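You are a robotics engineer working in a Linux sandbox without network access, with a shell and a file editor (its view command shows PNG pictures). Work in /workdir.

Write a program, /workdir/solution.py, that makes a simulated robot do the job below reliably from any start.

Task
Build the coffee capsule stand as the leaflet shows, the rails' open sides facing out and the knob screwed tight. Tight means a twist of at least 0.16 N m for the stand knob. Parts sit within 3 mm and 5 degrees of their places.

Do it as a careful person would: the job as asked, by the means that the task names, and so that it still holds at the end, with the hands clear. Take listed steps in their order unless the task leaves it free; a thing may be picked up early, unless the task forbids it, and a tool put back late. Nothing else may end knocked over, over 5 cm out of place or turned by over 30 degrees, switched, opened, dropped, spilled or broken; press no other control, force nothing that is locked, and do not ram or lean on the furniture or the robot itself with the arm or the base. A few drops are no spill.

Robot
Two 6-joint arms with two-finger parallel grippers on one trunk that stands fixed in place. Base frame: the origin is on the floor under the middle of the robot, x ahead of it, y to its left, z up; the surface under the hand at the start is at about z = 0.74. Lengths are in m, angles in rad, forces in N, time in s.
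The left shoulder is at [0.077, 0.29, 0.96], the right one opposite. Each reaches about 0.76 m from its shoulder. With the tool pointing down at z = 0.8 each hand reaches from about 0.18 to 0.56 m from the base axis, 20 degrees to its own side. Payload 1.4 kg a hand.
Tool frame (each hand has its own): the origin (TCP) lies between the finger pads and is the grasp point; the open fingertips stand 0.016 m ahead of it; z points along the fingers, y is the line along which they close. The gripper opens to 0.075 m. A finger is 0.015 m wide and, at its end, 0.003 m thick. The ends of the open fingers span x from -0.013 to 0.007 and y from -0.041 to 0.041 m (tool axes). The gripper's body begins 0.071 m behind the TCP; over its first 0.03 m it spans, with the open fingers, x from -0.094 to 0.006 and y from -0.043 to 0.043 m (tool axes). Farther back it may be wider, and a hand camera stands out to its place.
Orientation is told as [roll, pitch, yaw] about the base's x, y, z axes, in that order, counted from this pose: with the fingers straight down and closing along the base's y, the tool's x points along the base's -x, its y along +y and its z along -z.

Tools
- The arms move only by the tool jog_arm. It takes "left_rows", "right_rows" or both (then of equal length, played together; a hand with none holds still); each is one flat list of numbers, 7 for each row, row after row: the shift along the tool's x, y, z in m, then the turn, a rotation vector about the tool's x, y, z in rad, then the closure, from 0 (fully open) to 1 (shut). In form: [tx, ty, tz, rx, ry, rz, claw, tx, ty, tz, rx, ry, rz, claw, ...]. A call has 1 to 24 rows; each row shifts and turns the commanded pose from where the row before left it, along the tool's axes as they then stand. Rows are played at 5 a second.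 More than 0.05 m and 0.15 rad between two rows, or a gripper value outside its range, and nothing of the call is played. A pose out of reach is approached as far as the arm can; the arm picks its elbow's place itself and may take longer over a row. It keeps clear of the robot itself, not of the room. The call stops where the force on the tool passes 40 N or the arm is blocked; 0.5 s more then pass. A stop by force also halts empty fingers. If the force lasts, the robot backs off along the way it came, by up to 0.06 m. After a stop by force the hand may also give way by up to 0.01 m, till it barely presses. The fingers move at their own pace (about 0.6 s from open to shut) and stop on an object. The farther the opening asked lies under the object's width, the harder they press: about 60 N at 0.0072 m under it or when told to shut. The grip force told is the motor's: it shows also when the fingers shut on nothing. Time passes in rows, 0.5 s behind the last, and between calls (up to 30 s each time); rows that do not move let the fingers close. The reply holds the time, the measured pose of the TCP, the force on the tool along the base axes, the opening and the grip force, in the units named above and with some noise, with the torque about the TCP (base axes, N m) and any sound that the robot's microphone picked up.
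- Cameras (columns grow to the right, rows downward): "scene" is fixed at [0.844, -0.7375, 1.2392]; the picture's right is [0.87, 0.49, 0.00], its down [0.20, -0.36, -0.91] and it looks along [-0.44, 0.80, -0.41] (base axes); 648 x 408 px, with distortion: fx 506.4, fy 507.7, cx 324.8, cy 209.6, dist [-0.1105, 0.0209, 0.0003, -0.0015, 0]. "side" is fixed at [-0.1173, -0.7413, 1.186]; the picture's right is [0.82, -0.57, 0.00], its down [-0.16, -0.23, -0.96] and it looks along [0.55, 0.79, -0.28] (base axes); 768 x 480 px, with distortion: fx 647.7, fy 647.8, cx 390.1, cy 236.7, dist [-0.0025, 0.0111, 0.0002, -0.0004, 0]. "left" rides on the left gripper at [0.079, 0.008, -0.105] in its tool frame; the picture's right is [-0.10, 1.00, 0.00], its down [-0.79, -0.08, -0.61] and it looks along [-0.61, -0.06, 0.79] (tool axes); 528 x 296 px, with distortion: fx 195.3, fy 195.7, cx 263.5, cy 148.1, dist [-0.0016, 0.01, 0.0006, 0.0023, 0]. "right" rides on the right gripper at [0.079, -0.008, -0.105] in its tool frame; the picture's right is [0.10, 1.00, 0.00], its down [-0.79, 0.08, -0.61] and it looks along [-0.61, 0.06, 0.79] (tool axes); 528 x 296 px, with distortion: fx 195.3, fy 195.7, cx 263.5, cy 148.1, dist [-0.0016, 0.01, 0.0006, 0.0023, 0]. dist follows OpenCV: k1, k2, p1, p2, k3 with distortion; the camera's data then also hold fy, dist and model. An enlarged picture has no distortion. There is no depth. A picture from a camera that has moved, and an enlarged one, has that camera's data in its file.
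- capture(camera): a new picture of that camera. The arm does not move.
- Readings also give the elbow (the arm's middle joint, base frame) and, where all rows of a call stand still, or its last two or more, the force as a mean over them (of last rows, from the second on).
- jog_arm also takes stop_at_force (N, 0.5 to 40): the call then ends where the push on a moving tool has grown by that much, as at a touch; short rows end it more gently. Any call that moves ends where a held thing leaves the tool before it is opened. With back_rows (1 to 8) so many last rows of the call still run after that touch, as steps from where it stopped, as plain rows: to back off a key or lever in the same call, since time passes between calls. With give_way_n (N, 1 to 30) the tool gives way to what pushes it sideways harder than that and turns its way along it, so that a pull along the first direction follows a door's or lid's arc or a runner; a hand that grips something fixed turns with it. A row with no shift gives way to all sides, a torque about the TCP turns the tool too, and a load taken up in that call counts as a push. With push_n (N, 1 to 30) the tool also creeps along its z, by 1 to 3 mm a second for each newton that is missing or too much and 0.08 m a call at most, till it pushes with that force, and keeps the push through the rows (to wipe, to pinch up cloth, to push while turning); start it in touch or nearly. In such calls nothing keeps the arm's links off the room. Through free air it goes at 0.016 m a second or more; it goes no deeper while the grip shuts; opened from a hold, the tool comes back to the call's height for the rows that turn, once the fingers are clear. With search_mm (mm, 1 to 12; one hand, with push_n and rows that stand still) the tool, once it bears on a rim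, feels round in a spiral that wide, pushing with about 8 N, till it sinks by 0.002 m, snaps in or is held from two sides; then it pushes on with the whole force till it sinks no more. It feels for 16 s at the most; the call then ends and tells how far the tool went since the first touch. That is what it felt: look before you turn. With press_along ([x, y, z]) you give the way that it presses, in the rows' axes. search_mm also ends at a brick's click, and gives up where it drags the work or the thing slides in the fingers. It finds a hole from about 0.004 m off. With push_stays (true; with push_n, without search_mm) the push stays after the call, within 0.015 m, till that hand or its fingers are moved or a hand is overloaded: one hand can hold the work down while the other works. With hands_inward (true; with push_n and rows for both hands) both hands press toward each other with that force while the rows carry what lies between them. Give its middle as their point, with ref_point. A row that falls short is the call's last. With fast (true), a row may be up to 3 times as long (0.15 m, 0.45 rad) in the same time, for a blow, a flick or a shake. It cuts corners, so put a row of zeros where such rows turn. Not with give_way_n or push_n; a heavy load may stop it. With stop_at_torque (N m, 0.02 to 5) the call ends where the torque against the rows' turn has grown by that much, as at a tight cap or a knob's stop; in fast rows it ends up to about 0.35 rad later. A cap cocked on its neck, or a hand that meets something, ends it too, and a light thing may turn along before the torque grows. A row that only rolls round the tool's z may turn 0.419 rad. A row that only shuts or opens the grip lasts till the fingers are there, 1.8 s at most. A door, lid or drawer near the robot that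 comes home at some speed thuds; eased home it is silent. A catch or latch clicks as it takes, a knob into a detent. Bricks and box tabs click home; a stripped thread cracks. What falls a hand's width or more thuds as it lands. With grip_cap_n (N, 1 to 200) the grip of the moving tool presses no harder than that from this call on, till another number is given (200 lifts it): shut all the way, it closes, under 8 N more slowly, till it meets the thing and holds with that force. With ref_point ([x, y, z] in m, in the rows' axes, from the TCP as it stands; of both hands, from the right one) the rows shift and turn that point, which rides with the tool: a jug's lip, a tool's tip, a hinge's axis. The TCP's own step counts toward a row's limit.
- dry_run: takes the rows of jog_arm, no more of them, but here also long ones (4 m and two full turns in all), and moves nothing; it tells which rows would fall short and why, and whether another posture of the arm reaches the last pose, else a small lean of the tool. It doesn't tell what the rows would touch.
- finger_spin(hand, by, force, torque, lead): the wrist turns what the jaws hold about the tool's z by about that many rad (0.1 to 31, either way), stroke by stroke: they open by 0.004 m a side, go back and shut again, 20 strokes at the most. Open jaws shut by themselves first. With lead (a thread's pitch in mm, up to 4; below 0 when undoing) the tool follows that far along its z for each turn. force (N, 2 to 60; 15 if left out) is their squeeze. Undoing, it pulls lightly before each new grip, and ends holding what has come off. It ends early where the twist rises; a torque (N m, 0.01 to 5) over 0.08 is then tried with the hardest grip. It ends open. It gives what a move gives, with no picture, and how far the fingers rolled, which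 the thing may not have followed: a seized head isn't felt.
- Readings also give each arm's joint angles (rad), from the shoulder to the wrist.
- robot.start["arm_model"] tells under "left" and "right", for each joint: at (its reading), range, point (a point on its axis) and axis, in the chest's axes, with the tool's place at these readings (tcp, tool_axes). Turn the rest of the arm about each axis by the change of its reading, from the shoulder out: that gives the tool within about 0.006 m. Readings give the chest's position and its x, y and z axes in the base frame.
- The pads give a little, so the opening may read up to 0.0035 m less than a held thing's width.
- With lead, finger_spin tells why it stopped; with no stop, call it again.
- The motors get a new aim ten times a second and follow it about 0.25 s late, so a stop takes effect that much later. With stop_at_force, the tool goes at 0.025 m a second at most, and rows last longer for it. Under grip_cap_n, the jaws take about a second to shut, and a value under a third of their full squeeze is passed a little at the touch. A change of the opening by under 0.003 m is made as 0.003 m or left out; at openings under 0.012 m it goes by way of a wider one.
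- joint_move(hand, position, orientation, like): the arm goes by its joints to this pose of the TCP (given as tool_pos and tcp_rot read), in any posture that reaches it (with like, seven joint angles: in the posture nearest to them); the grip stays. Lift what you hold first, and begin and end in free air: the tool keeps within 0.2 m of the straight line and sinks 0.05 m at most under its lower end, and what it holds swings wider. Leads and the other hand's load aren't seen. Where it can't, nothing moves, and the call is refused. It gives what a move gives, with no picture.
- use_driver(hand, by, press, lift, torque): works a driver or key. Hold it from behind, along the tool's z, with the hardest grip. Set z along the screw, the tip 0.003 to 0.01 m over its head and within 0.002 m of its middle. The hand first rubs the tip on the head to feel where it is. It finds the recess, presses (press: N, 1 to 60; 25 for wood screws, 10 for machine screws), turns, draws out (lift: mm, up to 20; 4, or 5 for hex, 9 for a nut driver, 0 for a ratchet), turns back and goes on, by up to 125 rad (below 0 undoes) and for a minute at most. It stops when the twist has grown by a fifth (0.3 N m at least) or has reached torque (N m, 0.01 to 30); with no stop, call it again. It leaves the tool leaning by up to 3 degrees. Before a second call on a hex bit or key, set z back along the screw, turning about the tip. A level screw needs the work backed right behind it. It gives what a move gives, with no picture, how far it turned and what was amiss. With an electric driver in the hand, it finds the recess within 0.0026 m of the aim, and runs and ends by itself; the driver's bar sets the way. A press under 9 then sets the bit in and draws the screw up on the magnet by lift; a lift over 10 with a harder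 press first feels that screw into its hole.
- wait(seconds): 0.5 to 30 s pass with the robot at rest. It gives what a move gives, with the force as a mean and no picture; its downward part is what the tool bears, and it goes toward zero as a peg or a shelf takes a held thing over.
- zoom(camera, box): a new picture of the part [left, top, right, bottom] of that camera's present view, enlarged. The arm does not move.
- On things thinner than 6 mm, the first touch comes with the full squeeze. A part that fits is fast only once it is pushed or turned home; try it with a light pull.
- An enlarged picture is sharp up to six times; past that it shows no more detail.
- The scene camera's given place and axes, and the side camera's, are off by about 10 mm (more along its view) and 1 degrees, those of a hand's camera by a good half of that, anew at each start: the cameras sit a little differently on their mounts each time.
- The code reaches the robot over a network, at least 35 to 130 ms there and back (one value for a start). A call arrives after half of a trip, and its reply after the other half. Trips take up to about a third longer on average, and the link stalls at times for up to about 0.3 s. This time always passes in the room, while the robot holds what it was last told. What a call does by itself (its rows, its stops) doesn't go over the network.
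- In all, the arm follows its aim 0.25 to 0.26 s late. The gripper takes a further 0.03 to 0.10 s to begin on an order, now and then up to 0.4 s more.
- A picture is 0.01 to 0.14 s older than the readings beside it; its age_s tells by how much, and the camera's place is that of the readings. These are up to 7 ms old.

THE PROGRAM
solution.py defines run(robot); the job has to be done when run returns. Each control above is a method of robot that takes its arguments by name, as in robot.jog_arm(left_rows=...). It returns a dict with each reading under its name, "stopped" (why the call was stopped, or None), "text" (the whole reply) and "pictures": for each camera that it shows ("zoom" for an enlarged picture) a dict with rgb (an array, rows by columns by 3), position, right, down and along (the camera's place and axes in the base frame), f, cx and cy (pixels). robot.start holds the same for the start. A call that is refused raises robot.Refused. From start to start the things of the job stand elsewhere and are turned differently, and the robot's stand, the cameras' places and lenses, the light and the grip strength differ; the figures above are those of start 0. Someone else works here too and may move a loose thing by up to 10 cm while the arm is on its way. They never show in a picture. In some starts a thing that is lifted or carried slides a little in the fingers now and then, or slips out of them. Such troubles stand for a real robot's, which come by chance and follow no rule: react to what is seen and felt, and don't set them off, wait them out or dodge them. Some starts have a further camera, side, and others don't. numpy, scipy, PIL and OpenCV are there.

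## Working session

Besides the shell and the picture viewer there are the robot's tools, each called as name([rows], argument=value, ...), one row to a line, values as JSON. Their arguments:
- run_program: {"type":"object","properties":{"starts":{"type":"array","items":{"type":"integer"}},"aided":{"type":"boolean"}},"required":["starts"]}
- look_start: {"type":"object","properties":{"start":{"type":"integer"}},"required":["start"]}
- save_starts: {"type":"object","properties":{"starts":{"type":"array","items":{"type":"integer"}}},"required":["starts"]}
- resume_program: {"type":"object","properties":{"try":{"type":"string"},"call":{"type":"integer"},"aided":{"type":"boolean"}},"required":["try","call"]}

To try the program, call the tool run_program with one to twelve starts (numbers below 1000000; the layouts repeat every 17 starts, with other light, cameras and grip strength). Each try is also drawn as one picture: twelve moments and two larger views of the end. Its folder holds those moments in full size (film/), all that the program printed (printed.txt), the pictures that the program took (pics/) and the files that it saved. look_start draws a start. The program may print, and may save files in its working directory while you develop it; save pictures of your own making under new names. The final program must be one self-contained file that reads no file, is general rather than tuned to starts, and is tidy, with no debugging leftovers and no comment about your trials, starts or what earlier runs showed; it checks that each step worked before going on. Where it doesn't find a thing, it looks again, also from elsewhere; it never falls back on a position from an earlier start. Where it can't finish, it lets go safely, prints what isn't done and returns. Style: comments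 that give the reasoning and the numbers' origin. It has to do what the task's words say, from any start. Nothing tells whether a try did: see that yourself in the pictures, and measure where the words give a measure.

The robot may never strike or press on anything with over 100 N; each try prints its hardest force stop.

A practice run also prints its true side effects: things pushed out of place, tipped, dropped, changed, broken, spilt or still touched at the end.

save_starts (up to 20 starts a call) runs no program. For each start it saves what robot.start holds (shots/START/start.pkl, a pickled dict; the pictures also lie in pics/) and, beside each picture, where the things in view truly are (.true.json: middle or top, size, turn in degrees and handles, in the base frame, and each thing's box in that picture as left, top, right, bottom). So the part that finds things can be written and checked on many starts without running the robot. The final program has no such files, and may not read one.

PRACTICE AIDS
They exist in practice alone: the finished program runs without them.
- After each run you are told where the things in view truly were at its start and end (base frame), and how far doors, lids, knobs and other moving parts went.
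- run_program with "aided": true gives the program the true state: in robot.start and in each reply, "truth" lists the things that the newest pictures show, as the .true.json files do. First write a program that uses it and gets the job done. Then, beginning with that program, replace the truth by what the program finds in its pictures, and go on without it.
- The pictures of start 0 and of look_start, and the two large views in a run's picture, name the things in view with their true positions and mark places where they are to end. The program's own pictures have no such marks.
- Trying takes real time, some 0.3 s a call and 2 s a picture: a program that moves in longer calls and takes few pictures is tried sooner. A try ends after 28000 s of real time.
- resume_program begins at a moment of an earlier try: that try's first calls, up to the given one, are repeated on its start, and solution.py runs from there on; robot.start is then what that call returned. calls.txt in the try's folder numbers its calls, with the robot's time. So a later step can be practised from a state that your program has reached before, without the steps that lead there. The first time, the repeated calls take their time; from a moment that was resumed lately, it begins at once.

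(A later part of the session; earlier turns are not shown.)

```bash
cd /workdir; cat dev/g_hands.py
```

```text
# ---------------------------------------------------------------------------
# Taking parts, carrying them and putting them down
# ---------------------------------------------------------------------------

PAD = np.array([0, 0, 11 * MM])     # where the fingers bear: 5 mm short of their ends
CARRY_GRIP = 30                     # N; many times the heaviest part's weight
TAKE_GAP, LEAVE_GAP = 16, 8         # mm by which the open jaws are wider than the part
LEANS = np.array([0, 10, 20, 25, 30, 35, 40, 45, 50, 60, 70, 80, 90]) * DEG
BEST_LEAN = 35 * DEG                # gives reach, and lets the rod pass far between the fingers


def hold_on(part, heading, lean):
    """The tool's pose in the part's frame."""
    R = attitude(heading, lean)
    return frame(part.grip - R @ PAD, R)


class Hands(Finder):
    # -- planning --

    def strain(self, arm, T):
        """How awkward a pose is: near the end of reach, or with the wrist turned or bent far."""
        slack = arm.slack(T)
        if slack < 0.012:
            return np.inf
        return (0.01 / slack + wrap(heading_of(T) - arm.toward(T[:3, 3])) ** 2 / 4
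                + (lean_of(T) - BEST_LEAN) ** 2 + 4 * T[2, 1] ** 2)

    def off_the_ground(self, T, gap):
        """T, or up to 3 mm higher, so that the fingertips stay twice the arm's jitter off the board."""
        room = self.room[0]
        lowest = room.shape.distance(apply(inv(room.pose) @ T, hand_shape(gap).cloud)).min()
        return raised(T, np.clip(2 * MM - lowest, 0, 3 * MM))

    def plan(self, part, start, goals, rise, also=()):
        """(arm, hold, goal) to take the part from start to rise over one of the goals, or None.

        also lists further poses of the part that the same hold has to reach.
        """
        options, gap = [], part.width + TAKE_GAP
        headings = np.arange(0, 360, 180 if part in self.rails else 15) * DEG
        for arm, heading, lean in itertools.product(self.arms, headings, LEANS):
            hold = hold_on(part, heading, lean)
            if (start @ hold)[2, 2] < -0.5:
                strain = sum(self.strain(arm, T @ hold) for T in (raised(start, 0.04), *also))
                for goal in goals if strain < np.inf else ():
                    over = raised(goal.pose, rise) @ hold
                    if abs(wrap(heading_of(over) - arm.toward(over[:3, 3]))) < 2:
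                        options.append((strain + self.strain(arm, over), arm, hold, goal))
        for strain, arm, hold, goal in sorted(options, key=lambda option: option[0]):
            if strain == np.inf:
                break
            pick = self.off_the_ground(start @ hold, gap)
            away = [part, self.other(arm).hand, self.other(arm).wrist]
            # Both ends are tested 4 mm up, so that only the room to the sides counts.
            if (arm.slack(pick) > 0.008 and self.clearance(arm, raised(pick, 4 * MM), away, gap) > 4 * MM
                    and self.clearance(arm, raised(goal.pose @ hold, 4 * MM), away, part.width + LEAVE_GAP) > 3 * MM):
                return arm, inv(start) @ pick, goal
        return None

    def free_spots(self, part):
        """Lists of goals at which the part can be stood upright, the handiest first."""
        others = [b for b in self.things() if b is not part]
        if part in self.rails:
            return [[Body("spot", None, frame([0, 0, 12 * MM + RAIL_HALF]), holder)] for holder in self.holders
                    if all(norm((b.place - holder.place)[:2]) > 0.03 for b in others if b is not holder)]
        spots = grid(np.arange(-0.12, 0.07, 0.03), np.arange(-0.12, 0.29, 0.03))
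        obstacles = np.vstack([apply(b.pose, b.shape.cloud) for b in others]) - self.board.place
        room = norm(spots[:, None, :2] - obstacles[:, :2]).min(1) - norm(part.shape.cloud[:, :2]).max()
        cost = norm((spots + self.board.place - part.place)[:, :2]) - 3 * np.minimum(room, 0.06)
        return [[Body("spot", None, frame(spots[k], R), self.board) for R in turned(0, 30)]
                for k in np.argsort(cost) if room[k] > 0.015]

    # -- doing --

    def sight(self, arm, part, doubt, closer=None, others=None):
        """Measures the part anew; other parts ({part: spread}) may have shifted as well.

        The enlarged picture shows the part, or else the points given as closer.
        """
        parts = {**(others or {}), part: doubt}
        views = [arm.picture(), arm.picture(part.outline if closer is None else closer)]
        before = [p.local for p in parts]
        traces = self.measure(arm, views, parts)
        if share_met(traces, part) < 0.75:
            for p, local in zip(parts, before):
                p.local = local
            if part is arm.load:
                self.find_in_hand(arm, views[0])
            traces = self.measure(arm, views, parts)
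        if share_met(traces, part) < 0.6:
            for p, local in zip(parts, before):
                p.local = local
            raise Trouble(f"the {part.name} is not where it should be")
        arm.error.learn(arm.read, arm.pose)
        return traces

    def find_in_hand(self, arm, view):
        """Between flat pads a part can slide along them and pivot about the line of the jaws."""
        part, maps, pad, scored = arm.load, view.edge_maps(), arm.pose @ frame(PAD), []
        shifts = grid(*[np.arange(-20, 21, 1.0) * MM] * 2)[:, [0, 2, 1]] @ pad[:3, :3].T
        for pivot in np.r_[-45:-12:3, -12:12:1, 12:46:3] * DEG:
            ghost = Body(part.name, part.shape, pad @ frame(R=rot([0, pivot, 0])) @ inv(pad) @ part.pose)
            support = Trace(view, ghost, [ghost, arm.hand]).support(maps, shifts)
            scored.append((support.max(), frame(shifts[support.argmax()]) @ ghost.pose))
        part.put(max(scored, key=lambda s: s[0])[1], arm.hand)

    def close_on(self, arm, part, force):
        arm.grip(0, force)
        part.put(part.pose, arm.hand)
        part.seat, arm.load = None, part
        self.check_grip(arm)

    def check_grip(self, arm):
        if not arm.holding:
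            raise Trouble(f"the {arm.load.name} is not in the fingers")

    def grasp(self, arm, part, hold):
        """The part is looked at twice on the way in, as someone may have moved it meanwhile."""
        arm.grip(part.width + TAKE_GAP)
        self.travel(arm, raised(part.pose @ hold, 0.04))
        tilt = 0.7 if tilt_of(part.pose) < 3 * DEG else 5
        self.sight(arm, part, spread(3, 1, tilt, 4))
        arm.move(raised(part.pose @ hold, 0.02), raised(part.pose @ hold, 7 * MM), speed=0.06)
        self.sight(arm, part, spread(2, 1, tilt, 2))
        arm.settle(part.pose @ hold, across=1 * MM, height=0.8 * MM)
        self.close_on(arm, part, CARRY_GRIP)

    def carry(self, arm, goal):
        """Straight up, out of any holder, and then on till the load is at goal."""
        arm.move(raised(arm.pose, 0.025), speed=0.05)
        self.check_grip(arm)
        self.sight(arm, arm.load, spread(2, 2, 4, 4))
        self.travel(arm, goal @ inv(arm.load.local))
        self.check_grip(arm)

    def lower(self, arm, goal, free_lead, stride=5 * MM):
        """Takes the load down to goal, or till it bears with about 5 N. Returns the height left."""
        for _ in range(30):
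            miss = offset(arm.pose, goal @ inv(arm.load.local))
            if miss[2] > -1 * MM or arm.lead[2] < free_lead - 11 * MM:
                break
            arm.shift(0.6 * miss * [1, 1, 0, 1, 1, 1] - [0, 0, np.clip(-miss[2], 3 * MM, stride), 0, 0, 0])
            self.check_grip(arm)
        return arm.load.place[2] - goal[2, 3]

    def let_go(self, arm, gap=LEAVE_GAP):
        part = arm.load
        arm.relax()
        part.put(part.pose)
        arm.load = None
        arm.grip(part.width + gap)

    def rise(self, arm):
        """Back up the way that the hand came down, as far as the arm allows."""
        ways = [T for T in steps(arm.pose, raised(arm.pose, 0.04), 0.01, 1) if arm.slack(T) > 0.003]
        if ways:
            arm.move(ways[-1], speed=0.05)

    def set_down(self, arm, spot):
        part = arm.load
        self.carry(arm, raised(spot.pose, 0.025))
        self.sight(arm, part, spread(2, 2, 3, 3))
        arm.settle(raised(spot.pose, TAB + 4 * MM) @ inv(part.local), apply(part.local, part.bottom))
        if self.lower(arm, raised(spot.pose, -3 * MM), arm.lead[2]) > 6 * MM:
            raise Trouble(f"the {part.name} does not come down on its spot")
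        self.let_go(arm)
        self.rise(arm)

    def put_aside(self, arm):
        """Stands the load on a free spot; failing that, brings it as low as it goes and opens."""
        part = arm.load
        for goals in self.free_spots(part)[:20]:
            for goal in sorted(goals, key=lambda g: self.strain(arm, g.pose @ inv(part.local)))[:3]:
                T = goal.pose @ inv(part.local)
                if (min(arm.slack(T), arm.slack(raised(T, 0.03))) > 0.01
                        and self.clearance(arm, raised(T, 5 * MM), [part], part.width + LEAVE_GAP) > 4 * MM):
                    self.set_down(arm, goal)
                    return
        self.lower(arm, raised(part.pose, -0.25), arm.lead[2], 0.01)
        self.let_go(arm)
        self.rise(arm)
```

```bash
cd /workdir; cat dev/h_job.py
```

```text
# ---------------------------------------------------------------------------
# The job, in the leaflet's order
# ---------------------------------------------------------------------------

RUNNING_GRIP = 18       # N; the knob slips in it at about 0.2 N m, which spares the thread
TIGHT = 0.16            # N m, from the task


class Job(Hands):
    def __init__(self, robot):
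        super().__init__(robot)
        self.twist = 0.0

    def seats(self, part):
        """Where the part may go. A rail's open side, its -x, faces away from the rod."""
        if part in self.rails:
            slots = [Body("slot", None, frame(R=R) @ frame([-SLOT_RADIUS, 0, PLATE + RAIL_HALF]), self.black)
                     for R in turned(0, 90)]
            return [s for s in slots if not any(r.seat and norm(r.place - s.place) < 0.02 for r in self.rails)]
        height = {self.ring: RING_SEAT, self.black: BLACK_SEAT, self.cream: CREAM_SEAT, self.knob: KNOB_START}[part]
        if part is self.cream:
            return [Body("seat", None, upright(height * UP, bearing_of(self.black.local[:3, 0]) + k * np.pi / 2),
                         self.foot) for k in range(4)]
        return [Body("seat", None, frame(height * UP, R), self.foot) for R in turned(0, 30)]

    def sits_in(self, part, seat):
        """Within the task's 3 mm and 5 degrees, less a margin for the measurement."""
        miss = offset(seat.pose, part.pose)
        if part is self.knob:
            miss[2] = max(miss[2], 0, KNOB_SEAT - KNOB_START - miss[2])
        if part in (self.ring, self.black, self.knob):
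            miss[3:] = tilt_of(part.pose), 0, 0
        return norm(miss[:3]) < 2.5 * MM and norm(miss[3:]) < 4.5 * DEG

    def build_in(self, part):
        """Counts the part as built in, if it is in one of its seats."""
        part.seat = None
        part.seat = next((s for s in self.seats(part) if self.sits_in(part, s)), None)
        part.put(part.pose, part.seat and part.seat.parent)
        return part.seat is not None

    def play(self):
        """How the stand may have shifted as a whole: the foot can slide, the carousel turn."""
        play = {self.foot: spread(0.7, 0.1, 0.05, 0.01)}
        return play | {disc: spread(0.2, 0.1, 0.5, 3) for disc in (self.black, self.cream) if disc.seat}

    def inspect(self, arm, part):
        """From a hand's width off, checks that the part and the rails before it are in their seats."""
        heading = arm.toward(self.foot.place)
        for back in (0.1, 0.13, 0.16, 0.2):
            place = self.foot.place - back * level(heading) + max(0.175, part.place[2] - BOARD_Z + 0.07) * UP
            if arm.slack(frame(place, attitude(heading, 18 * DEG))) > 0.015:
                break
        self.travel(arm, frame(place, attitude(heading, 18 * DEG)))
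        arm.grip(WIDE_OPEN)
        play, rails = self.play(), []
        if part in self.rails:
            # Loaded on one side, the black disc rocks by up to 3 degrees and takes the rails along.
            part.put(min(self.seats(part), key=lambda s: norm(s.place - part.place)).pose, self.black)
            rails = [r for r in self.rails if r.seat]
            for rail in rails:
                rail.local = rail.seat.local
            self.sight(arm, self.black, spread(0.4, 0.4, 3, 5), others=play)
            play |= {rail: spread(1, 0.3, 1, 2) for rail in rails}
        self.sight(arm, part, spread(2, 3, 3, 5), np.vstack([p.outline for p in (part, *rails)]), play)
        for p in (part, *rails):
            if not self.build_in(p):
                raise Trouble(f"the {p.name} is not in its seat")

    def sight_over(self, arm):
        """Measures the load together with the stand below it."""
        part = arm.load
        traces = self.sight(arm, part, spread(2, 2, 3, 3), np.vstack([part.outline, part.outline - 0.03 * UP]),
                            self.play())
        if not self.black.seat and share_met(traces, self.foot) < 0.4:
            self.foot.lose()
            raise Trouble("the foot is not where it was")

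    def insert(self, arm, goal, depth):
        """Lines the load up over goal, which lies depth under the first touch, and lowers it in."""
        part = arm.load
        for _ in range(3):
            for height in (6 * MM, 3 * MM):
                self.sight_over(arm)
                arm.settle(raised(goal.pose, depth + height) @ inv(part.local), apply(part.local, part.bottom))
            free_lead = arm.lead[2]
            # The fits leave 0.4 to 0.5 mm, less than the arm's jitter: a part that stands on
            # an edge is stirred under a light push till it drops in.
            for radius in (5.5 * MM, 8 * MM, None):
                if self.lower(arm, raised(goal.pose, -4 * MM), free_lead) < 5.5 * MM:
                    return
                if radius:
                    arm.wriggle(radius)
            arm.move(raised(goal.pose, depth + 0.01) @ inv(part.local), speed=0.03)
        raise Trouble(f"the {part.name} does not go in")

    def arc(self, T, angle):
        """Poses that take T round the rod."""
        rod = self.foot.place
        return [upright(rod, a) @ frame(-rod) @ T for a in np.linspace(0, angle, int(abs(angle) / 0.125) + 2)[1:]]

    def swept_slot(self):
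        """Where a rail is left, so that the next slot, a quarter turn on, faces the right arm."""
        heading = self.right.toward(self.foot.place) - 45 * DEG
        return upright(self.foot.place + BLACK_SEAT * UP, heading) @ frame([-SLOT_RADIUS, 0, PLATE + RAIL_HALF])

    def turn_carousel(self, arm, angle):
        """The black disc runs on its bearing, so a rail in its slot serves as a crank."""
        arm.relax()
        arm.move(*self.arc(raised(arm.pose, -2 * MM), angle))
        self.black.local = upright((0, 0, 0), angle) @ self.black.local

    def bring_slot_round(self):
        """Takes a rail that is already in and turns the carousel on by it, as far as a hand can."""
        for angle, rail in itertools.product(np.array([-70, -45, -25]) * DEG, [r for r in self.rails if r.seat]):
            plan = self.plan(rail, rail.pose, [Body("slot", None, self.arc(rail.pose, angle)[-1])], 0)
            if plan:
                arm, hold, _ = plan
                self.grasp(arm, rail, hold)
                self.turn_carousel(arm, angle)
                self.let_go(arm)
                self.rise(arm)
                return self.inspect(arm, rail)
        raise Trouble("no free slot can be reached")

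    def mount(self, part):
        """One try at getting the part from where it lies into its seat."""
        goals, depth, also = self.seats(part), TAB, []
        if part in (self.ring, self.black):
            # These two are on the rod once they are past its shoulder, 10 mm under its top.
            for goal in goals:
                goal.local[2, 3] = ROD_TOP - 0.018
        if part not in self.rails:
            depth = ROD_TOP - goals[0].local[2, 3]
        elif len(goals) > 1:
            also = [self.swept_slot()]
        rise = depth + 0.02
        plan = self.plan(part, part.pose, goals, rise, also)
        if not plan and also:
            also, plan = [], self.plan(part, part.pose, goals, rise)
        if not plan:
            return self.make_reachable(part, goals, rise)
        arm, hold, goal = plan
        self.grasp(arm, part, hold)
        self.carry(arm, raised(goal.pose, rise))
        self.insert(arm, goal, depth)
        if part is self.knob:
            return self.screw(arm)
        if also:
            self.turn_carousel(arm, wrap(bearing_of(also[0][:3, 0]) - bearing_of(goal.pose[:3, 0])))
        if part in (self.ring, self.black):
            self.slide_down(arm)
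        else:
            self.let_go(arm)
        self.rise(arm)
        self.inspect(arm, part)

    def slide_down(self, arm):
        """Leads the part down till the rod nears the gripper's body, 73 mm behind the pads.

        From there the rod guides it to its seat.
        """
        part = arm.load
        height = ROD_TOP - part.grip[2] - min(0.07 / np.cos(lean_of(arm.pose)), 0.1)
        yaw = bearing_of(part.pose[:3, 0])
        while height < ROD_TOP - 0.02:
            goal = upright(self.foot.place + height * UP, yaw)
            T = goal @ inv(part.local)
            if arm.slack(T) > 0.005 and self.clearance(arm, T, [part, self.foot], part.width + TAKE_GAP) > 6 * MM:
                self.lower(arm, goal, arm.lead[2], 0.012)
                break
            height += 0.005
        self.let_go(arm, TAKE_GAP)
        part.put(upright(self.seats(part)[0].place, yaw))

    def make_reachable(self, part, goals, rise):
        """No one hold serves both ends: stand the part somewhere from where one does."""
        if part in self.rails and tilt_of(part.pose) < 10 * DEG and part.parent is self.board:
            return self.bring_slot_round()
        for spots in self.free_spots(part)[:24:1 if part in self.rails else 2]:
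            plan = self.plan(part, part.pose, spots, 0.03)
            if plan and (part in self.rails or self.plan(part, plan[2].pose, goals, rise)):
                arm, hold, spot = plan
                self.grasp(arm, part, hold)
                return self.set_down(arm, spot)
        raise Trouble(f"the {part.name} can't be taken where it lies")

    # -- the knob --

    def knob_grip(self, heading, lean):
        return frame([*self.foot.place[:2], self.knob.place[2]]) @ hold_on(self.knob, heading, lean)

    def stroke_for(self, arm):
        """(half the stroke, lean): the widest turn about the rod that the leaning hand can make.

        An upright hand, which finger_spin would need, seldom reaches the top of the rod.
        """
        middle = arm.toward(self.foot.place)
        away = [self.knob, self.foot, self.cream, self.other(arm).hand, self.other(arm).wrist]
        for half, lean in itertools.product(np.arange(55, 14, -5) * DEG, np.array([35, 40, 45, 50]) * DEG):
            ends = [self.knob_grip(middle + k * half, lean) for k in (-1, 0, 1)]
            if all(arm.slack(T) > 0.02 and self.clearance(arm, T, away) > 0.008 for T in ends):
                return half, lean
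        return 0, 0

    def twist_read(self, arm):
        """The torque against a clockwise turn, with the wrist's own friction in it."""
        return float(arm.value("torque")[2])

    def take_knob(self, arm, heading, lean, force):
        self.sight(arm, self.knob, spread(1, 2, 2, 0.01), others=self.play())
        arm.settle(self.knob_grip(heading, lean), across=1 * MM)
        self.close_on(arm, self.knob, force)

    def leave_knob(self, arm):
        self.let_go(arm, 12)
        self.knob.put(frame([*self.foot.place[:2], self.knob.place[2]]), self.foot)

    def screw(self, arm):
        """Runs the knob down stroke by stroke, about six turns of a 1 mm thread, then tightens it."""
        if arm.load:
            # The first stroke, in the grip that brought the knob, makes the thread catch.
            arm.relax()
            arm.move(*itertools.takewhile(lambda T: arm.slack(T) > 0.01,
                                          self.arc(raised(arm.pose, -4 * MM), -50 * DEG)))
            self.leave_knob(arm)
            self.rise(arm)
        arm = max(self.arms, key=lambda a: (self.stroke_for(a)[0], -self.stroke_for(a)[1], a is arm))
        (half, lean), middle = self.stroke_for(arm), arm.toward(self.foot.place)
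        if not half:
            raise Trouble("no hand can turn the knob")
        arm.grip(self.knob.width + 12)
        self.travel(arm, raised(self.knob_grip(middle, lean), 0.025))
        # A look at both ends of the stroke, so that the hand circles the rod without pulling at it.
        for turn, height in ((0, 0.025), (0, 0), (-half, 0)):
            arm.move(*self.arc(raised(self.knob_grip(middle, lean), height), turn), speed=0.06)
            self.sight(arm, self.knob, spread(1, 2, 2, 0.01), others=self.play())
        heights, running = [], []
        while len(heights) < 9 or heights[-9] - heights[-1] > 0.5 * MM:
            arm.move(*self.arc(self.knob_grip(heading_of(arm.pose), lean), wrap(middle + half - heading_of(arm.pose))))
            self.take_knob(arm, middle + half, lean, RUNNING_GRIP)
            heights.append(self.knob.place[2] - self.foot.place[2])
            # Near the seat the stroke goes in pieces, to end soon after the twist has risen.
            near = heights[-1] < KNOB_SEAT + 1.2 * MM
            way = self.arc(raised(self.knob_grip(middle + half, lean), -3 * MM), -2 * half)
            for piece in np.array_split(way, min(8, len(way)) if near else 1):
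                arm.move(*piece, rest=2)
                running.append(self.twist_read(arm))
                if near and running[-1] > 0.14 and self.tighten(arm, np.clip(np.median(running), 0.03, 0.1)):
                    self.leave_knob(arm)
                    self.rise(arm)
                    return self.inspect(arm, self.knob)
            self.leave_knob(arm)
        raise Trouble("the knob does not run down its thread")

    def tighten(self, arm, friction):
        """Winds the soft wrist up a little at a time, to nearly twice the twist asked for.

        The hand presses down meanwhile, or the foot would turn on the mat at about 0.3 N m.
        friction is what the torque read while the knob ran free.
        """
        arm.relax()
        arm.grip(0, 55)
        arm.shift(-0.012 * UP)
        twists = [0.0]
        while len(twists) < 14 and min(twists[-2:]) < 1.8 * TIGHT:
            arm.shift(offset(arm.pose, self.arc(arm.pose, -0.6 * DEG)[-1]), rest=3)
            twists.append(self.twist_read(arm) - friction)
        self.twist = max(min(pair) for pair in itertools.pairwise(twists))
        if self.twist > 1.3 * TIGHT:
            return True
        arm.grip(0, RUNNING_GRIP)
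        return False

    # -- the whole --

    def to_do(self):
        return [p for p in self.parts[1:] if not p.seat or (p is self.knob and self.twist < TIGHT)]

    def advance(self):
        """Finds what is lost, then goes at the first part that is not yet built in."""
        part = self.to_do()[0]
        # Large things first: once known, their hubs and rims can't be taken for the small ones.
        for lost in sorted(self.parts, key=lambda p: -p.shape.radius):
            if not lost.known:
                expected = [self.board] if lost is self.foot else []
                if lost is part and part.last_pose is not None:
                    expected = self.seats(part)[:4]
                self.search(lost, self.busy, [body.pose for body in expected])
        if not self.build_in(part):
            self.mount(part)
        elif part is self.knob:
            part.seat = None
            self.screw(self.busy)

    def recover(self):
        """Empties the hand and forgets where the part is, so that it is looked for afresh."""
        arm, part = self.busy, self.to_do()[0]
        if arm.holding:
            on_stand = self.foot.known and norm((arm.load.place - self.foot.place)[:2]) < 4 * MM
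            if on_stand and arm.load.place[2] < self.foot.place[2] + ROD_TOP - (2 if part is self.knob else 20) * MM:
                self.let_go(arm)
            else:
                self.put_aside(arm)
        elif arm.load:
            arm.load.lose()
            arm.load = None
        self.rise(arm)
        part.lose()
        arm.grip(WIDE_OPEN)

    def build(self):
        self.find_board()
        troubled = False
        for _ in range(30):
            try:
                if troubled:
                    self.recover()
                    troubled = False
                if not self.to_do():
                    return
                self.advance()
            except Trouble as trouble:
                print(f"Trying again: {trouble}.")
                troubled = True
        raise Trouble("too many tries have failed")


def run(robot):
    job = Job(robot)
    try:
        job.build()
        print(f"The stand is built; the knob took {job.twist:.2f} N m.")
    except (Trouble, Hopeless) as trouble:
        print(f"Stopped, as {trouble}. Not done: " + ", ".join(p.name for p in job.to_do()))
    for arm in job.arms:
        job.park(arm)
```

```bash
cd /workdir; cat dev/dbg.py; cat dev/ed.py
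```

```text
# ======================= development aids (not part of the final program) =======================
import os, time, pickle
np.set_printoptions(precision=2,suppress=True,linewidth=200)
import builtins
def print(*a,**k):
    with open('log.txt','a') as f: builtins.print(*a,**k,file=f)
SC=np.r_[[MM]*3,[DEG]*3]
class Abort(BaseException): pass
class Spy:
    def __init__(s,r): s.r=r; s.start=r.start; s.Refused=r.Refused; s.n=0; s.bad=0; s.truth=r.start.get('truth'); s.t0=time.time()
    def __getattr__(s,name):
        def call(**k):
            if s.bad>7 or s.n>1100: raise Abort()
            s.n+=1; r=getattr(s.r,name)(**k)
            if r.get('truth'): s.truth=r['truth']
            if name!='zoom':
                x=[l for l in r['text'].split('\n') if not l.startswith(('left_','right_','chest','time_s','taken','head pan')) and 'joints allow' not in l]
                if x: print(f'   [{s.n}] ',' | '.join(x)[:400])
            return r
        return call
def tru(word):
    return [(t['centre'],t.get('yaw'),t.get('tilt')) for t in SPY.truth or [] if word in t['name']]
def draw(view,traces):
    im=(255*(view.rgb/255.)**.8).astype(np.uint8)
    for t in traces:
        if t.view is view:
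            for p,h in zip(t.pixels,t.hits()):
                x,y=np.round(p).astype(int)
                if 0<=x<im.shape[1] and 0<=y<im.shape[0]: im[y,x]=(0,255,255) if h else (255,0,255)
    return im
def snap(traces,tag=''):
    V=list(dict.fromkeys(t.view for t in traces)); os.makedirs('d',exist_ok=True)
    if V:
        im=np.hstack([draw(v,traces) for v in V]); cv2.putText(im,f'{SPY.n} {tag}',(4,290),0,.5,(255,255,0),1); cv2.imwrite(f'd/{SPY.n:04d}{tag}.png',im[...,::-1])
def outside(cam,X,size,tag):
    p=SPY.start['pictures'].get(cam)
    if p is None: return
    c=apply(inv(campose0(p)),X); K=np.array([[p['f'],0,p['cx']],[0,p['fy'],p['cy']],[0,0,1]])
    (u,v)=cv2.projectPoints(c[None],np.zeros(3),np.zeros(3),K,np.array(p['dist'],float))[0].ravel(); r=size/2*p['f']/c[2]; h,w=p['rgb'].shape[:2]
    try: im=SPY.zoom(camera=cam,box=[max(0,u-r),max(0,v-r),min(w,u+r),min(h,v+r)])['pictures']['zoom']['rgb'].copy()
    except SPY.Refused: return
    os.makedirs('d',exist_ok=True); cv2.putText(im,f'{SPY.n} {tag}',(4,20),0,.6,(255,255,0),1); cv2.imwrite(f'd/o{SPY.n:04d}{tag}.png',im[...,::-1])
campose0=camera_pose

import traceback
np.set_printoptions(precision=1)
def st(arm): return f"{arm.side[0]} lead {arm.lead/SC} F {arm.value('ft_force')} Mz {arm.value('torque')[2]} gap {arm.opening:.1f}"
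def ps(p): return f'{p.name} {p.place/MM} tilt {tilt_of(p.pose)/DEG:.1f} yaw {bearing_of(p.pose[:3,0])/DEG:.0f}' if p.known else p.name+' lost'
def spy(cls,name,after):
    f=getattr(cls,name)
    def g(s,*a,**k):
        t=time.process_time(); r=f(s,*a,**k); x=after(s,r,*a); t=time.process_time()-t
        if x: print(f'[{SPY.n}] {name}',' '.join(str(x).split()),f'({t:.0f}s)' if t>2 else '')
        return r
    setattr(cls,name,g)
_meas=Bench.measure
def meas(s,arm,views,parts):
    T=arm.pose; P={p:p.local for p in parts or {}}; tr=_meas(s,arm,views,parts); snap(tr)
    names=list(dict.fromkeys(x.body for x in tr if x.body.name!='holder')); d=lambda a,b:'%.1f/%.1f'%(norm(offset(a,b)[:3])/MM,norm(offset(a,b)[3:])/DEG)
    print(f'  [{SPY.n}] look',arm.side[0],d(T,arm.pose),' '.join(f"{'*'*(b is arm.load)}{b.name[:5]}:{100*share_met(tr,b):.0f}"+(f'({d(P[b],b.local)})' if b in P else '') for b in names))
    return tr
Bench.measure=meas
_fih=Hands.find_in_hand
def fih(s,arm,v):
    P=arm.load.pose; _fih(s,arm,v); print(f'[{SPY.n}] find_in_hand',arm.load.name,offset(P,arm.load.pose)/SC)
Hands.find_in_hand=fih
def note(s,view,part,traces,merit):
    print(f'  [{SPY.n}] try',ps(part),f'{merit:.2f}',len(traces[0].points) if traces else 0)
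    if merit>.7: snap(traces,f'c{merit*100:.0f}')
Finder.note=note
spy(Finder,'first_fix',lambda s,r,arm,*a:f'{r} {offset(arm.read,arm.pose)/SC} mat {arm.mat_colour}')
spy(Bench,'find_mount',lambda s,r,arm:f'{r} {offset(arm.told_mount,arm.camera.local)/SC}')
spy(Finder,'find_board',lambda s,r:f'{s.board.place/MM}')
spy(Finder,'search',lambda s,r,p,*a:ps(p))
spy(Hands,'plan',lambda s,r,p,start,*a:f'{p.name} '+(f'{r[0].side} lean {lean_of(r[1])/DEG:.0f} from {wrap(heading_of(start@r[1]))/DEG:.0f} to {r[2].name} {wrap(heading_of(r[2].pose@r[1]))/DEG:.0f}' if r else 'NONE'))
spy(Hands,'grasp',lambda s,r,arm,p,h:st(arm)+f' off {offset(h,inv(p.local))/SC}')
spy(Hands,'lower',lambda s,r,arm,*a:f'{r/MM:.1f} '+st(arm))
spy(Hands,'put_aside',lambda s,r,arm:'.')
spy(Job,'turn_carousel',lambda s,r,arm,a:f'{a/DEG:.0f} '+st(arm))
spy(Job,'twist_read',lambda s,r,arm:f'{r} lead {arm.lead[5]/DEG:.1f} h {heading_of(arm.pose)/DEG:.1f} at {(s.knob.place-s.foot.place)/MM} F {arm.value("ft_force")}')
spy(Job,'tighten',lambda s,r,arm,f:f'{r} {s.twist:.2f} friction {f}')
spy(Job,'inspect',lambda s,r,arm,p:ps(p)+' | '+' '.join(f'{offset(q.seat.local,q.local)/SC}' for q in [p]))
_ti=Trouble.__init__
def ti(s,*a):
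    SPY.bad+=1; _ti(s,*a); print(f'[{SPY.n}] TROUBLE',*a,'<'.join(f.name for f in traceback.extract_stack()[-2:4:-1] if f.name!='g')[:90])
Trouble.__init__=ti
_run=run
def run(robot):
    global SPY
    SPY=Spy(robot)
    try: _run(SPY)
    except Abort: print('ABORT')
    finally: print('cpu %.0f wall %.0f'%(time.process_time(),time.time()-SPY.t0))
def sub(f,*pairs):
    s=open(f).read()
    for a,b in zip(pairs[::2],pairs[1::2]):
        if isinstance(a,tuple):
            i=s.index(a[0]); j=s.index(a[1],i) if a[1] else len(s); s=s[:i]+b+s[j:]
        else:
            assert a in s,(f,a); s=s.replace(a,b)
    open(f,'w').write(s)
```

```bash
cd /workdir; for s in 0 4; do echo == $s; ./lg 012_start$s 200; done
```

```text
== 0
[4] find_mount 1.0000000000000002 [ 1.1 -2.3 2.8 -0.2 -0.1 0.2] 
[5] first_fix True [ 5.1 9.7 -0.1 2.7 1.1 4.4] mat [ 83. 114. 97.] 
[11] find_mount 1.0000000000000002 [ 1.7 2.3 -2.1 0.2 -0.1 -0.1] 
[12] first_fix True [ -5. -13.3 0.8 -0.4 1.4 0.4] mat [ 80. 111. 94.] 
[16] find_board [454.9 -9.7 752. ] 
[18] search foot [455. -9.3 751.7] tilt 0.2 yaw -6 
[20] search black disc [323.6 339.2 752.6] tilt 0.3 yaw 13 
[30] search cream disc [507.9 157.3 751.9] tilt 0.4 yaw 46 (4s)
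[32] search knob [309. -57.3 750.8] tilt 0.5 yaw -1 
[34] search bearing [354.4 96.3 752.2] tilt 0.2 yaw 180 
[34] plan bearing right lean 40 from 45 to seat 39 
[44] grasp r lead [-0.9 0.4 -2.6 -0.3 0.2 -0.2] F [-0.3 -2.7 0.7] Mz 0.05 gap 30.4 off [ 0. -0. 0.8 0. 0. 0.1] 
[61] lower 12.1 r lead [ -0.4 -1. -13.3 -0.7 0.8 -0.1] F [-2.3 -1.4 4.4] Mz -0.01 gap 30.4 
[63] lower 12.4 r lead [ -0.5 -1.2 -13.6 -1.3 0.8 0.1] F [-2.2 -1.3 3.2] Mz 0.02 gap 30.4 
[65] lower 12.5 r lead [ 0.1 -1.8 -13.7 -1.2 0.7 0.2] F [3. 1. 5.6] Mz 0.07 gap 30.4 
[77] lower 12.8 r lead [ 0.8 0.3 -8.3 -0.4 0.3 -0.2] F [2.2 1.6 4.5] Mz 0.02 gap 30.4 
[79] lower 13.1 r lead [ 0.3 -0.1 -8.6 -0.5 0.1 0.3] F [1.5 0.5 3.1] Mz 0.0 gap 30.4 
[83] lower -1.9 r lead [ 2.2 2.5 -0.8 0.1 -0.8 0.1] F [0.5 0.1 0.8] Mz -0.01 gap 30.4 
[90] lower -1.5 r lead [ 3.8 4.2 0.6 0.6 -0.5 0.1] F [-8.3 -5.6 0.4] Mz -0.09 gap 30.4 
[97] inspect bearing [455.2 -9. 767.5] tilt 0.2 yaw 174 | [ -0.2 0.1 -0.2 -0.2 -0.3 180. ] 
[97] plan black disc left lean 30 from 43 to seat -36 
[108] grasp l lead [-0.9 0.3 -0.2 0.1 0. 0. ] F [ 0.7 -0.1 0.7] Mz -0.01 gap 29.4 off [-0.3 0.4 -0.3 0.3 0. -0.1] 
[127] lower 0.6 l lead [ 2.4 -1.8 4.7 -0.3 -0.9 0.2] F [ 1. -0.8 -0.7] Mz -0.02 gap 29.4 
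[135] lower 0.2 l lead [ 0.1 0.7 -1.8 0.2 -0.2 0. ] F [ 1. -0.8 1.3] Mz -0.05 gap 29.4 
[142] TROUBLE the black disc is not in its seat inspect<mount<advance<build
[149] search black disc [455.8 -8.5 776.6] tilt 0.1 yaw -66 
[149] plan black disc NONE 
[149] plan black disc NONE (3s)
[149] plan black disc NONE (4s)
[149] plan black disc NONE (3s)
[149] plan black disc NONE (2s)
[149] plan black disc NONE (2s)
[149] plan black disc NONE (2s)
[149] TROUBLE the black disc can't be taken where it lies make_reachable<mount<advance<build
[153] search black disc [455.7 -8.7 776. ] tilt 0.1 yaw 24 
[153] plan black disc left lean 60 from -36 to seat -36 
[164] grasp l lead [-0.6 0.2 -1.6 -0. 0.1 0.2] F [-0.4 -0.2 1.7] Mz 0.03 gap 29.4 off [-1.2 0.3 -0.8 0.2 0.2 -0. ] 
[167] TROUBLE no clear way for the left arm route<travel<carry<mount<advance<build
[171] lower 230.3 l lead [ -0.4 -0.3 -13. 0.6 0.7 -0.2] F [-7.8 6.8 12.6] Mz -0.16 gap 29.4 
[174] put_aside . 
[186] search black disc [455.5 -10.1 776.2] tilt 0.1 yaw 24 (2s)
[186] plan black disc NONE 
[186] plan black disc NONE (3s)
[186] plan black disc NONE (3s)
[186] plan black disc NONE (3s)
[186] plan black disc NONE (2s)
[186] plan black disc NONE 
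[186] plan black disc NONE (2s)
[186] TROUBLE the black disc can't be taken where it lies make_reachable<mount<advance<build
[190] search black disc [454.8 -8.6 775.7] tilt 0.1 yaw 24 
[190] plan black disc left lean 60 from -36 to seat -36 
[200] grasp l lead [-0.8 0.5 -1.6 0.2 0.4 -0.2] F [ 1. -0.2 -0.3] Mz -0.01 gap 29.4 off [-0.6 0.1 -0.9 -0.1 -0.1 -0.1] 
[203] TROUBLE no clear way for the left arm route<travel<carry<mount<advance<build
[207] lower 230.7 l lead [ -0.1 1. -13. 0.6 0.8 0.1] F [-7.5 5.5 10.9] Mz 0.03 gap 29.4 
[210] put_aside . 
[222] search black disc [455.7 -10. 776.3] tilt 0.2 yaw 24 (2s)
[222] plan black disc NONE 
[222] plan black disc NONE (3s)
[222] plan black disc NONE (3s)
[222] plan black disc NONE (3s)
[222] plan black disc NONE 
[222] plan black disc NONE 
[222] plan black disc NONE (2s)
[222] TROUBLE the black disc can't be taken where it lies make_reachable<mount<advance<build
[226] search black disc [456.8 -9.3 776.1] tilt 0.3 yaw 24 
[226] plan black disc NONE 
[226] plan black disc NONE (3s)
[226] plan black disc NONE (3s)
[226] plan black disc NONE (3s)
[226] plan black disc NONE 
[226] plan black disc NONE 
[226] plan black disc NONE (2s)
[226] TROUBLE the black disc can't be taken where it lies make_reachable<mount<advance<build
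[229] search black disc [456.8 -9.3 776.1] tilt 0.3 yaw 24 
[229] plan black disc NONE 
[229] plan black disc NONE (3s)
[229] plan black disc NONE (3s)
[229] plan black disc NONE (3s)
[229] plan black disc NONE (2s)
[229] plan black disc NONE 
[229] plan black disc NONE (2s)
[229] TROUBLE the black disc can't be taken where it lies make_reachable<mount<advance<build
ABORT
cpu 114 wall 725
== 4
[4] find_mount 0.977711343997902 [ 6.4 -2.7 -9.6 -0. 0.1 0. ] 
[5] first_fix False [-0.6 10.7 1.1 1.2 4.4 6.6] mat [65. 88. 70.] 
[7] find_mount 0.9925694066482621 [ 6.4 -2.7 -9.6 -0.1 0.1 0. ] 
[8] first_fix True [ 0. 113.3 0.3 2.1 4.1 6.7] mat [66. 90. 71.] 
[14] find_mount 0.9838284779722816 [-4.1 -3.5 -1.1 -0.2 -0.1 0.2] 
[15] first_fix True [-1. -5.8 -0.6 0.1 -3.6 -2.1] mat [ 79. 105. 83.] 
[19] find_board [ 460. -113.3 752. ] 
[21] search foot [ 463.9 -107.4 748.5] tilt 3.5 yaw -1 
[23] search black disc [334.5 187.8 750.5] tilt 0.3 yaw 48 
[25] search cream disc [510. 106.7 752.3] tilt 0.2 yaw -9 
[27] search knob [345.3 -55. 748.5] tilt 0.3 yaw -6 
[29] search bearing [322.7 35.8 749.8] tilt 0.2 yaw 0 
[29] plan bearing right lean 30 from 60 to seat 29 
[34] TROUBLE the bearing is not where it should be sight<grasp<mount<advance<build
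[40] search bearing [324.1 41.1 754.1] tilt 0.9 yaw -0 
[40] plan bearing right lean 40 from 60 to seat 29 
[44] TROUBLE the bearing is not where it should be sight<grasp<mount<advance<build
[48] search bearing [324.4 42.3 754.2] tilt 1.0 yaw -0 
[48] plan bearing right lean 40 from 60 to seat 29 
[52] TROUBLE the bearing is not where it should be sight<grasp<mount<advance<build
[56] search bearing [324.7 42.2 754. ] tilt 1.0 yaw -0 
[56] plan bearing right lean 40 from 60 to seat 29 
[60] TROUBLE the bearing is not where it should be sight<grasp<mount<advance<build
[64] search bearing [325.3 42. 754.3] tilt 1.1 yaw -0 
[64] plan bearing right lean 40 from 60 to seat 29 
[68] TROUBLE the bearing is not where it should be sight<grasp<mount<advance<build
[72] search bearing [324.7 42.3 754. ] tilt 0.9 yaw -0 
[72] plan bearing right lean 40 from 60 to seat 29 
[76] TROUBLE the bearing is not where it should be sight<grasp<mount<advance<build
[80] search bearing [324.1 42.3 754. ] tilt 0.9 yaw -0 
[80] plan bearing right lean 40 from 60 to seat 29 
[84] TROUBLE the bearing is not where it should be sight<grasp<mount<advance<build
[88] search bearing [324.9 41.9 754. ] tilt 0.9 yaw -0 
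[88] plan bearing right lean 40 from 60 to seat 29 
[92] TROUBLE the bearing is not where it should be sight<grasp<mount<advance<build
ABORT
cpu 16 wall 122
```

```bash
cd /workdir; for s in 2 8; do echo == $s; ./lg 012_start$s 200; done
```

```text
== 2
[4] find_mount 0.9846293137633924 [ 8.3 0.5 -0.9 -0.2 0. 0.1] 
[5] first_fix True [-50.3 2.2 -1.2 1.1 -0.8 -0.9] mat [134. 176. 149.] 
[11] find_mount 0.9876527128098704 [ 5.1 6.5 9. 0.1 -0. -0.1] 
[12] first_fix True [-2.5 -3.6 -0.9 -1.2 -0.8 -1. ] mat [134. 165. 134.] 
[16] find_board [510.3 -2.2 752. ] 
[18] search foot [510.5 -1.3 752.3] tilt 0.1 yaw 4 
[20] search black disc [350.8 77.5 752.3] tilt 0.3 yaw 35 
[27] search cream disc [519. 294.2 750.7] tilt 0.2 yaw 55 (3s)
[29] search knob [410.9 -71. 750.8] tilt 0.4 yaw 1 
[33] search bearing [ 344. -198.4 751.3] tilt 0.2 yaw 0 (2s)
[33] plan bearing left lean 45 from -60 to seat -26 
[44] grasp l lead [-2.9 -1.4 -2.4 0.3 0.4 -0.3] F [-1.1 2.6 0.7] Mz 0.03 gap 31.2 off [-1.2 0.4 -1.5 -0.1 -0.1 -0.1] 
[64] lower 11.0 l lead [-1.4 -0.6 -9.5 0.5 1.1 0.1] F [ 5.5 -5.5 3.6] Mz 0.06 gap 31.2 
[66] lower 10.8 l lead [-1.3 0. -9.3 0.4 0.7 0.3] F [ 1.4 -2.3 3.8] Mz -0.08 gap 31.2 
[68] lower 10.6 l lead [-1.5 0.7 -9.1 0.6 0.7 0.3] F [ 1.2 -1.2 3.3] Mz -0.03 gap 31.2 
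[87] lower 0.4 l lead [ 2. -2.2 -1.5 -0.4 -0.3 -0.1] F [-0.2 0.3 0.2] Mz -0.02 gap 31.2 
[95] lower -2.2 l lead [ 1.3 -2.1 -1.4 -0.2 -0. 0. ] F [ 0.6 -0.1 0.2] Mz -0.01 gap 31.2 
[102] inspect bearing [509.9 -0.6 768.2] tilt 0.2 yaw 34 | [-0.5 0.1 0. -0.1 0.1 30.1] 
[102] plan black disc right lean 45 from 65 to seat 34 
[107] TROUBLE the black disc is not where it should be sight<grasp<mount<advance<build
[116] search black disc [427.1 146.5 757.7] tilt 1.3 yaw 33 
[116] plan black disc left lean 40 from -27 to seat -26 
[127] grasp l lead [-0.9 1. -1.4 -0.1 0.4 -0.3] F [-0.3 0.2 3.1] Mz 0.01 gap 29.4 off [-0. -0.5 0.1 -0.3 -0.4 0.1] 
[145] lower 11.5 l lead [ 2.6 -1. -2. -0.5 -0.6 -0.1] F [-7.2 4.6 -0.1] Mz -0.06 gap 29.4 
[148] lower -1.7 l lead [ 3.3 -2.6 8. -0.9 -1.6 0.4] F [ 2.2 -1.6 -0.1] Mz -0.02 gap 29.4 
[156] lower -1.0 l lead [ 2.9 -3.6 2.6 -0.8 -0.9 -0. ] F [ 0.9 0.2 -0.4] Mz 0.0 gap 29.4 
[163] TROUBLE the black disc is not in its seat inspect<mount<advance<build
[170] search black disc [510.7 -1.6 776.9] tilt 0.1 yaw 35 
[170] plan black disc left lean 60 from -40 to seat -41 
[182] grasp l lead [ 0.7 -0.3 -2.9 -0.1 0.1 -0.1] F [-0.5 0.8 1.4] Mz -0.04 gap 28.6 off [ 0.6 -0.1 -0.5 0. 0.1 -0.2] 
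[185] TROUBLE no clear way for the left arm route<travel<carry<mount<advance<build
 [194] stops so far: 1 | stopped in row 7 (left hand): the arm was blocked; the commanded pose is now the measured one
[194] TROUBLE the left arm stopped: stopped in row 7 (left hand): the arm was blocked; the commanded pose is now the measured one _play<shift<settle<set_down<put_aside<recover<build
 [195] stops so far: 1
[197] find_in_hand black disc [-3. 1.3 1.4 4.1 10.2 -0.7]
 [198] stops so far: 1
[200] find_in_hand black disc [-1.9 0.7 -0.2 2.1 5.6 -0.5]
 [201] stops so far: 2, the hardest at 42 N | stopped in row 4 (left hand): the force on the tool passed its limit at 42 N (the readings are from after the stop); the commanded pose is now the measure
[201] TROUBLE the left arm stopped: stopped in row 4 (left hand): the force on the tool passed its limit at 42 N (the readings are from after the stop); the commanded pose is now the measured one _pla
 [202] left hand out of reach, approached as far as the arm can: row 1 (row 1: joint 4 at its end (1 is at the shoulder); short by 0.006 m and 0.0 rad) | stops so far: 2, the hardest at 42 N
[202] lower 251.1 l lead [ -0.5 -0.6 -11.1 0. 0.1 -0.2] F [-1.7 -1.4 -0.2] Mz 0.06 gap 28.9 
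 [203] stops so far: 2, the hardest at 42 N
 [204] stops so far: 2, the hardest at 42 N
 [205] stops so far: 2, the hardest at 42 N
[205] put_aside . 
 [206] stops so far: 2, the hardest at 42 N
 [207] stops so far: 2, the hardest at 42 N
 [213] stops so far: 2, the hardest at 42 N
[221] search black disc [396.2 107.1 775.6] tilt 0.4 yaw 52 (3s)
[221] plan black disc right lean 45 from 52 to seat 34 
 [222] stops so far: 2, the hardest at 42 N
 [223] stops so far: 2, the hardest at 42 N
 [224] stops so far: 2, the hardest at 42 N
[226] TROUBLE the black disc is not where it should be sight<grasp<mount<advance<build
 [227] stops so far: 2, the hardest at 42 N
 [228] stops so far: 2, the hardest at 42 N
 [235] stops so far: 2, the hardest at 42 N
 [236] stops so far: 2, the hardest at 42 N
[243] search black disc [395.9 106.8 776.3] tilt 0.3 yaw 52 (2s)
[243] plan black disc right lean 45 from 52 to seat 34 
 [244] stops so far: 2, the hardest at 42 N
 [245] stops so far: 2, the hardest at 42 N
 [246] stops so far: 2, the hardest at 42 N
[248] TROUBLE the black disc is not where it should be sight<grasp<mount<advance<build
 [249] stops so far: 2, the hardest at 42 N
 [250] stops so far: 2, the hardest at 42 N
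 [257] stops so far: 2, the hardest at 42 N
 [258] stops so far: 2, the hardest at 42 N
[265] search black disc [395.9 106.8 776.2] tilt 0.3 yaw 52 (2s)
[265] plan black disc right lean 45 from 52 to seat 34 
 [266] stops so far: 2, the hardest at 42 N
 [267] stops so far: 2, the hardest at 42 N
 [268] stops so far: 2, the hardest at 42 N
[270] TROUBLE the black disc is not where it should be sight<grasp<mount<advance<build
ABORT
cpu 35 wall 572
== 8
[4] find_mount 0.9861535712275762 [ 7. -4.3 -0.7 -0.1 0.1 0.1] 
[5] first_fix True [-57.9 39.1 0.2 -4.4 -3.4 -2.3] mat [ 82. 102. 77.] 
[11] find_mount 0.9472050070976086 [ 2.6 -4.4 4.7 0.3 0.1 -0.1] 
[12] first_fix True [13. -3.1 -0.4 -4.7 2.6 -0.4] mat [68. 87.5 68. ] 
[16] find_board [517.9 -39.1 752. ] 
[18] search foot [518.7 -37.1 750.6] tilt 0.5 yaw -1 
[28] search black disc [433.8 275.9 751. ] tilt 0.2 yaw 10 (4s)
[30] search cream disc [629.1 126.5 752.4] tilt 0.1 yaw 34 
[32] search knob [380.2 61.9 750.5] tilt 0.4 yaw -4 
[34] search bearing [334.4 -25.2 752.1] tilt 0.7 yaw -0 
[34] plan bearing right lean 40 from 60 to seat 29 
[47] grasp r lead [ 1. 0.3 0.6 0.2 -0.1 -0.1] F [-1.7 -0.6 1.1] Mz 0.0 gap 30.4 off [-0.3 0.5 -0.1 0.4 0.6 0.2] 
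[70] lower 11.1 r lead [ 0.2 0.1 -10.7 -0.4 0.5 0.2] F [-7.6 -3.3 2.9] Mz -0.05 gap 30.4 
[72] lower 0.6 r lead [ 0.5 0.3 0.1 0.1 -0.4 0.2] F [1.5 0.5 0.8] Mz 0.02 gap 30.4 
[79] lower -0.1 r lead [ 2.8 3.9 2.3 0.6 -1.1 0. ] F [-5.9 -3.6 1.4] Mz 0.08 gap 30.4 
[86] inspect bearing [519.1 -38.4 766.3] tilt 0.5 yaw -31 | [ -0. -0.2 -0.3 0.1 0.2 -30. ] 
[86] plan black disc left lean 50 from 10 to seat -31 
[96] grasp l lead [ 0.3 1. -0.5 0.3 0.2 -0.3] F [-2.2 0.6 1. ] Mz -0.04 gap 29.2 off [-1. 0.6 -0. -0.1 -0.1 0.6] 
[110] lower 23.6 l lead [ 1.3 -0.9 -9.9 0.2 -0. 0.4] F [ 2.2 -1.5 5.4] Mz 0.01 gap 29.2 
[112] lower 23.7 l lead [ 1.9 -0.4 -10.1 0.2 -0.2 0.5] F [ 0.6 -1.3 4.5] Mz -0.07 gap 29.2 
[115] lower 0.1 l lead [ 5.4 -0.9 9. -1. -2.2 0.7] F [ 1.3 -0.7 0.7] Mz -0.03 gap 29.2 
[125] lower -8.2 l lead [ 9.7 1.6 6.9 -0.4 -2.2 1. ] F [-10.2 7.2 0.1] Mz -0.04 gap 29.2 
[132] TROUBLE the black disc is not in its seat inspect<mount<advance<build
[139] search black disc [509.8 -41.2 778.4] tilt 0.5 yaw -32 
[139] plan black disc NONE 
[139] plan black disc NONE 
[139] plan black disc NONE 
[139] plan black disc NONE 
[139] plan black disc NONE 
[139] plan black disc NONE 
[139] plan black disc NONE 
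[139] plan black disc NONE 
[139] TROUBLE the black disc can't be taken where it lies make_reachable<mount<advance<build
[146] search black disc [502.7 -43.5 779.4] tilt 0.6 yaw -32 
[146] plan black disc right lean 50 from -17 to seat 44 
[151] TROUBLE the black disc is not where it should be sight<grasp<mount<advance<build
[157] search black disc [519.4 -40.2 776.9] tilt 0.4 yaw 59 
[157] plan black disc NONE 
[157] plan black disc NONE 
[157] plan black disc NONE 
[157] plan black disc NONE 
[157] plan black disc NONE 
[157] plan black disc NONE 
[157] plan black disc NONE 
[157] plan black disc NONE 
[157] TROUBLE the black disc can't be taken where it lies make_reachable<mount<advance<build
[166] search black disc [519.3 -40.2 776. ] tilt 0.3 yaw 59 
[166] plan black disc left lean 60 from -61 to seat -31 
[177] grasp l lead [-3.6 1.2 -5. 0.4 0.6 -0.2] F [-0.3 1.2 0.3] Mz 0.02 gap 29.2 off [-0.5 -0.9 -0.1 -0.4 -0. 0.1] 
[183] TROUBLE the foot is not where it was sight_over<insert<mount<advance<build
[185] lower 251.1 l lead [10.2 -1.2 3.8 -0.6 -2.3 1. ] F [ 1.9 -4.5 1.5] Mz 0.05 gap 29.2 
[188] put_aside . 
[208] search foot [473.9 -24. 748.6] tilt 0.7 yaw -0 
[215] search black disc [466.2 -25.3 776.7] tilt 0.0 yaw 14 
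[215] plan black disc left lean 60 from -31 to seat -45 
[225] grasp l lead [-1.1 -0.5 -0.2 -0. 0.3 -0.3] F [-0.7 0.5 1.2] Mz 0.03 gap 28.7 off [-0.4 0.6 0.4 -0.1 -0.4 0.4] 
[231] TROUBLE the foot is not where it was sight_over<insert<mount<advance<build
[234] find_in_hand black disc [ 1.2 -1.2 -0.4 -3.4 -3.6 0.1]
[237] find_in_hand black disc [-12.2 1.4 0.5 5.5 44.1 7.1]
[237] TROUBLE the black disc is not where it should be sight<set_down<put_aside<recover<build
[240] find_in_hand black disc [-14.6 2. -0.3 4.2 32. 6.8]
 [241] stopped in row 4 (left hand): the held thing left the tool; the commanded pose is now the measured one
[241] TROUBLE the left arm stopped: stopped in row 4 (left hand): the held thing left the tool; the commanded pose is now the measured one _play<move<travel<carry<set_down<put_aside<recover<build
ABORT
cpu 49 wall 669
```

```bash
cd /workdir; sed -n '/^\[97\] plan/,/^\[149\] plan/p' runs/012_start0/log.txt | cut -c1-220; ls runs/012_start0/d | tr '\n' ' '
```

```text
[97] plan black disc left lean 30 from 43 to seat -36 
  [102] look l 4.5/0.6 board:100 black:98(1.7/0.3)
  [105] look l 1.6/0.2 board:96 black:99(1.1/0.2)
[108] grasp l lead [-0.9 0.3 -0.2 0.1 0. 0. ] F [ 0.7 -0.1 0.7] Mz -0.01 gap 29.4 off [-0.3 0.4 -0.3 0.3 0. -0.1] 
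  [111] look l 1.0/0.1 board:100 *black:98(0.4/0.1)
  [114] look l 4.7/0.4 board:99 foot:92(0.5/0.0) *black:99(0.1/0.0)
  [118] look l 1.9/0.3 board:100 foot:94(0.4/0.0) *black:99(0.0/0.0)
[127] lower 0.6 l lead [ 2.4 -1.8 4.7 -0.3 -0.9 0.2] F [ 1. -0.8 -0.7] Mz -0.02 gap 29.4 
[135] lower 0.2 l lead [ 0.1 0.7 -1.8 0.2 -0.2 0. ] F [ 1. -0.8 1.3] Mz -0.05 gap 29.4 
  [142] look l 2.3/0.4 board:100 foot:93(5.2/0.0) black:95(1.2/0.2)
[142] TROUBLE the black disc is not in its seat inspect<mount<advance<build
Trying again: the black disc is not in its seat.
  [145] try black disc [460.8 -12.6 769.4] tilt 1.0 yaw -9 0.37 640
  [146] try black disc [455.   -7.5 781.8] tilt 6.6 yaw 24 0.48 659
  [147] try black disc [458.4 -10.8 772.5] tilt 0.6 yaw 59 0.37 625
  [148] try black disc [460.4 -12.4 769.7] tilt 0.9 yaw 81 0.35 634
  [149] try black disc [455.8  -8.5 776.6] tilt 0.1 yaw -66 1.03 645
[149] search black disc [455.8 -8.5 776.6] tilt 0.1 yaw -66 
[149] plan black disc NONE 
0007.png 0009.png 0014.png 0016.png 0018c98.png 0020c102.png 0020c76.png 0028.png 0030c103.png 0032c106.png 0032c71.png 0034c74.png 0034c96.png 0039.png 0042.png 0047.png 0050.png 0054.png 0068.png 0071.png 0097.png 0102.png 0105.png 0111.png 0114.png 0118.png 0142.png 0149c103.png 0153c104.png 0157.png 0160.png 0167.png 0183.png 0186c98.png 0190c98.png 0194.png 0197.png 0203.png 0219.png 0222c104.png 0226c104.png 0229c104.png 
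```

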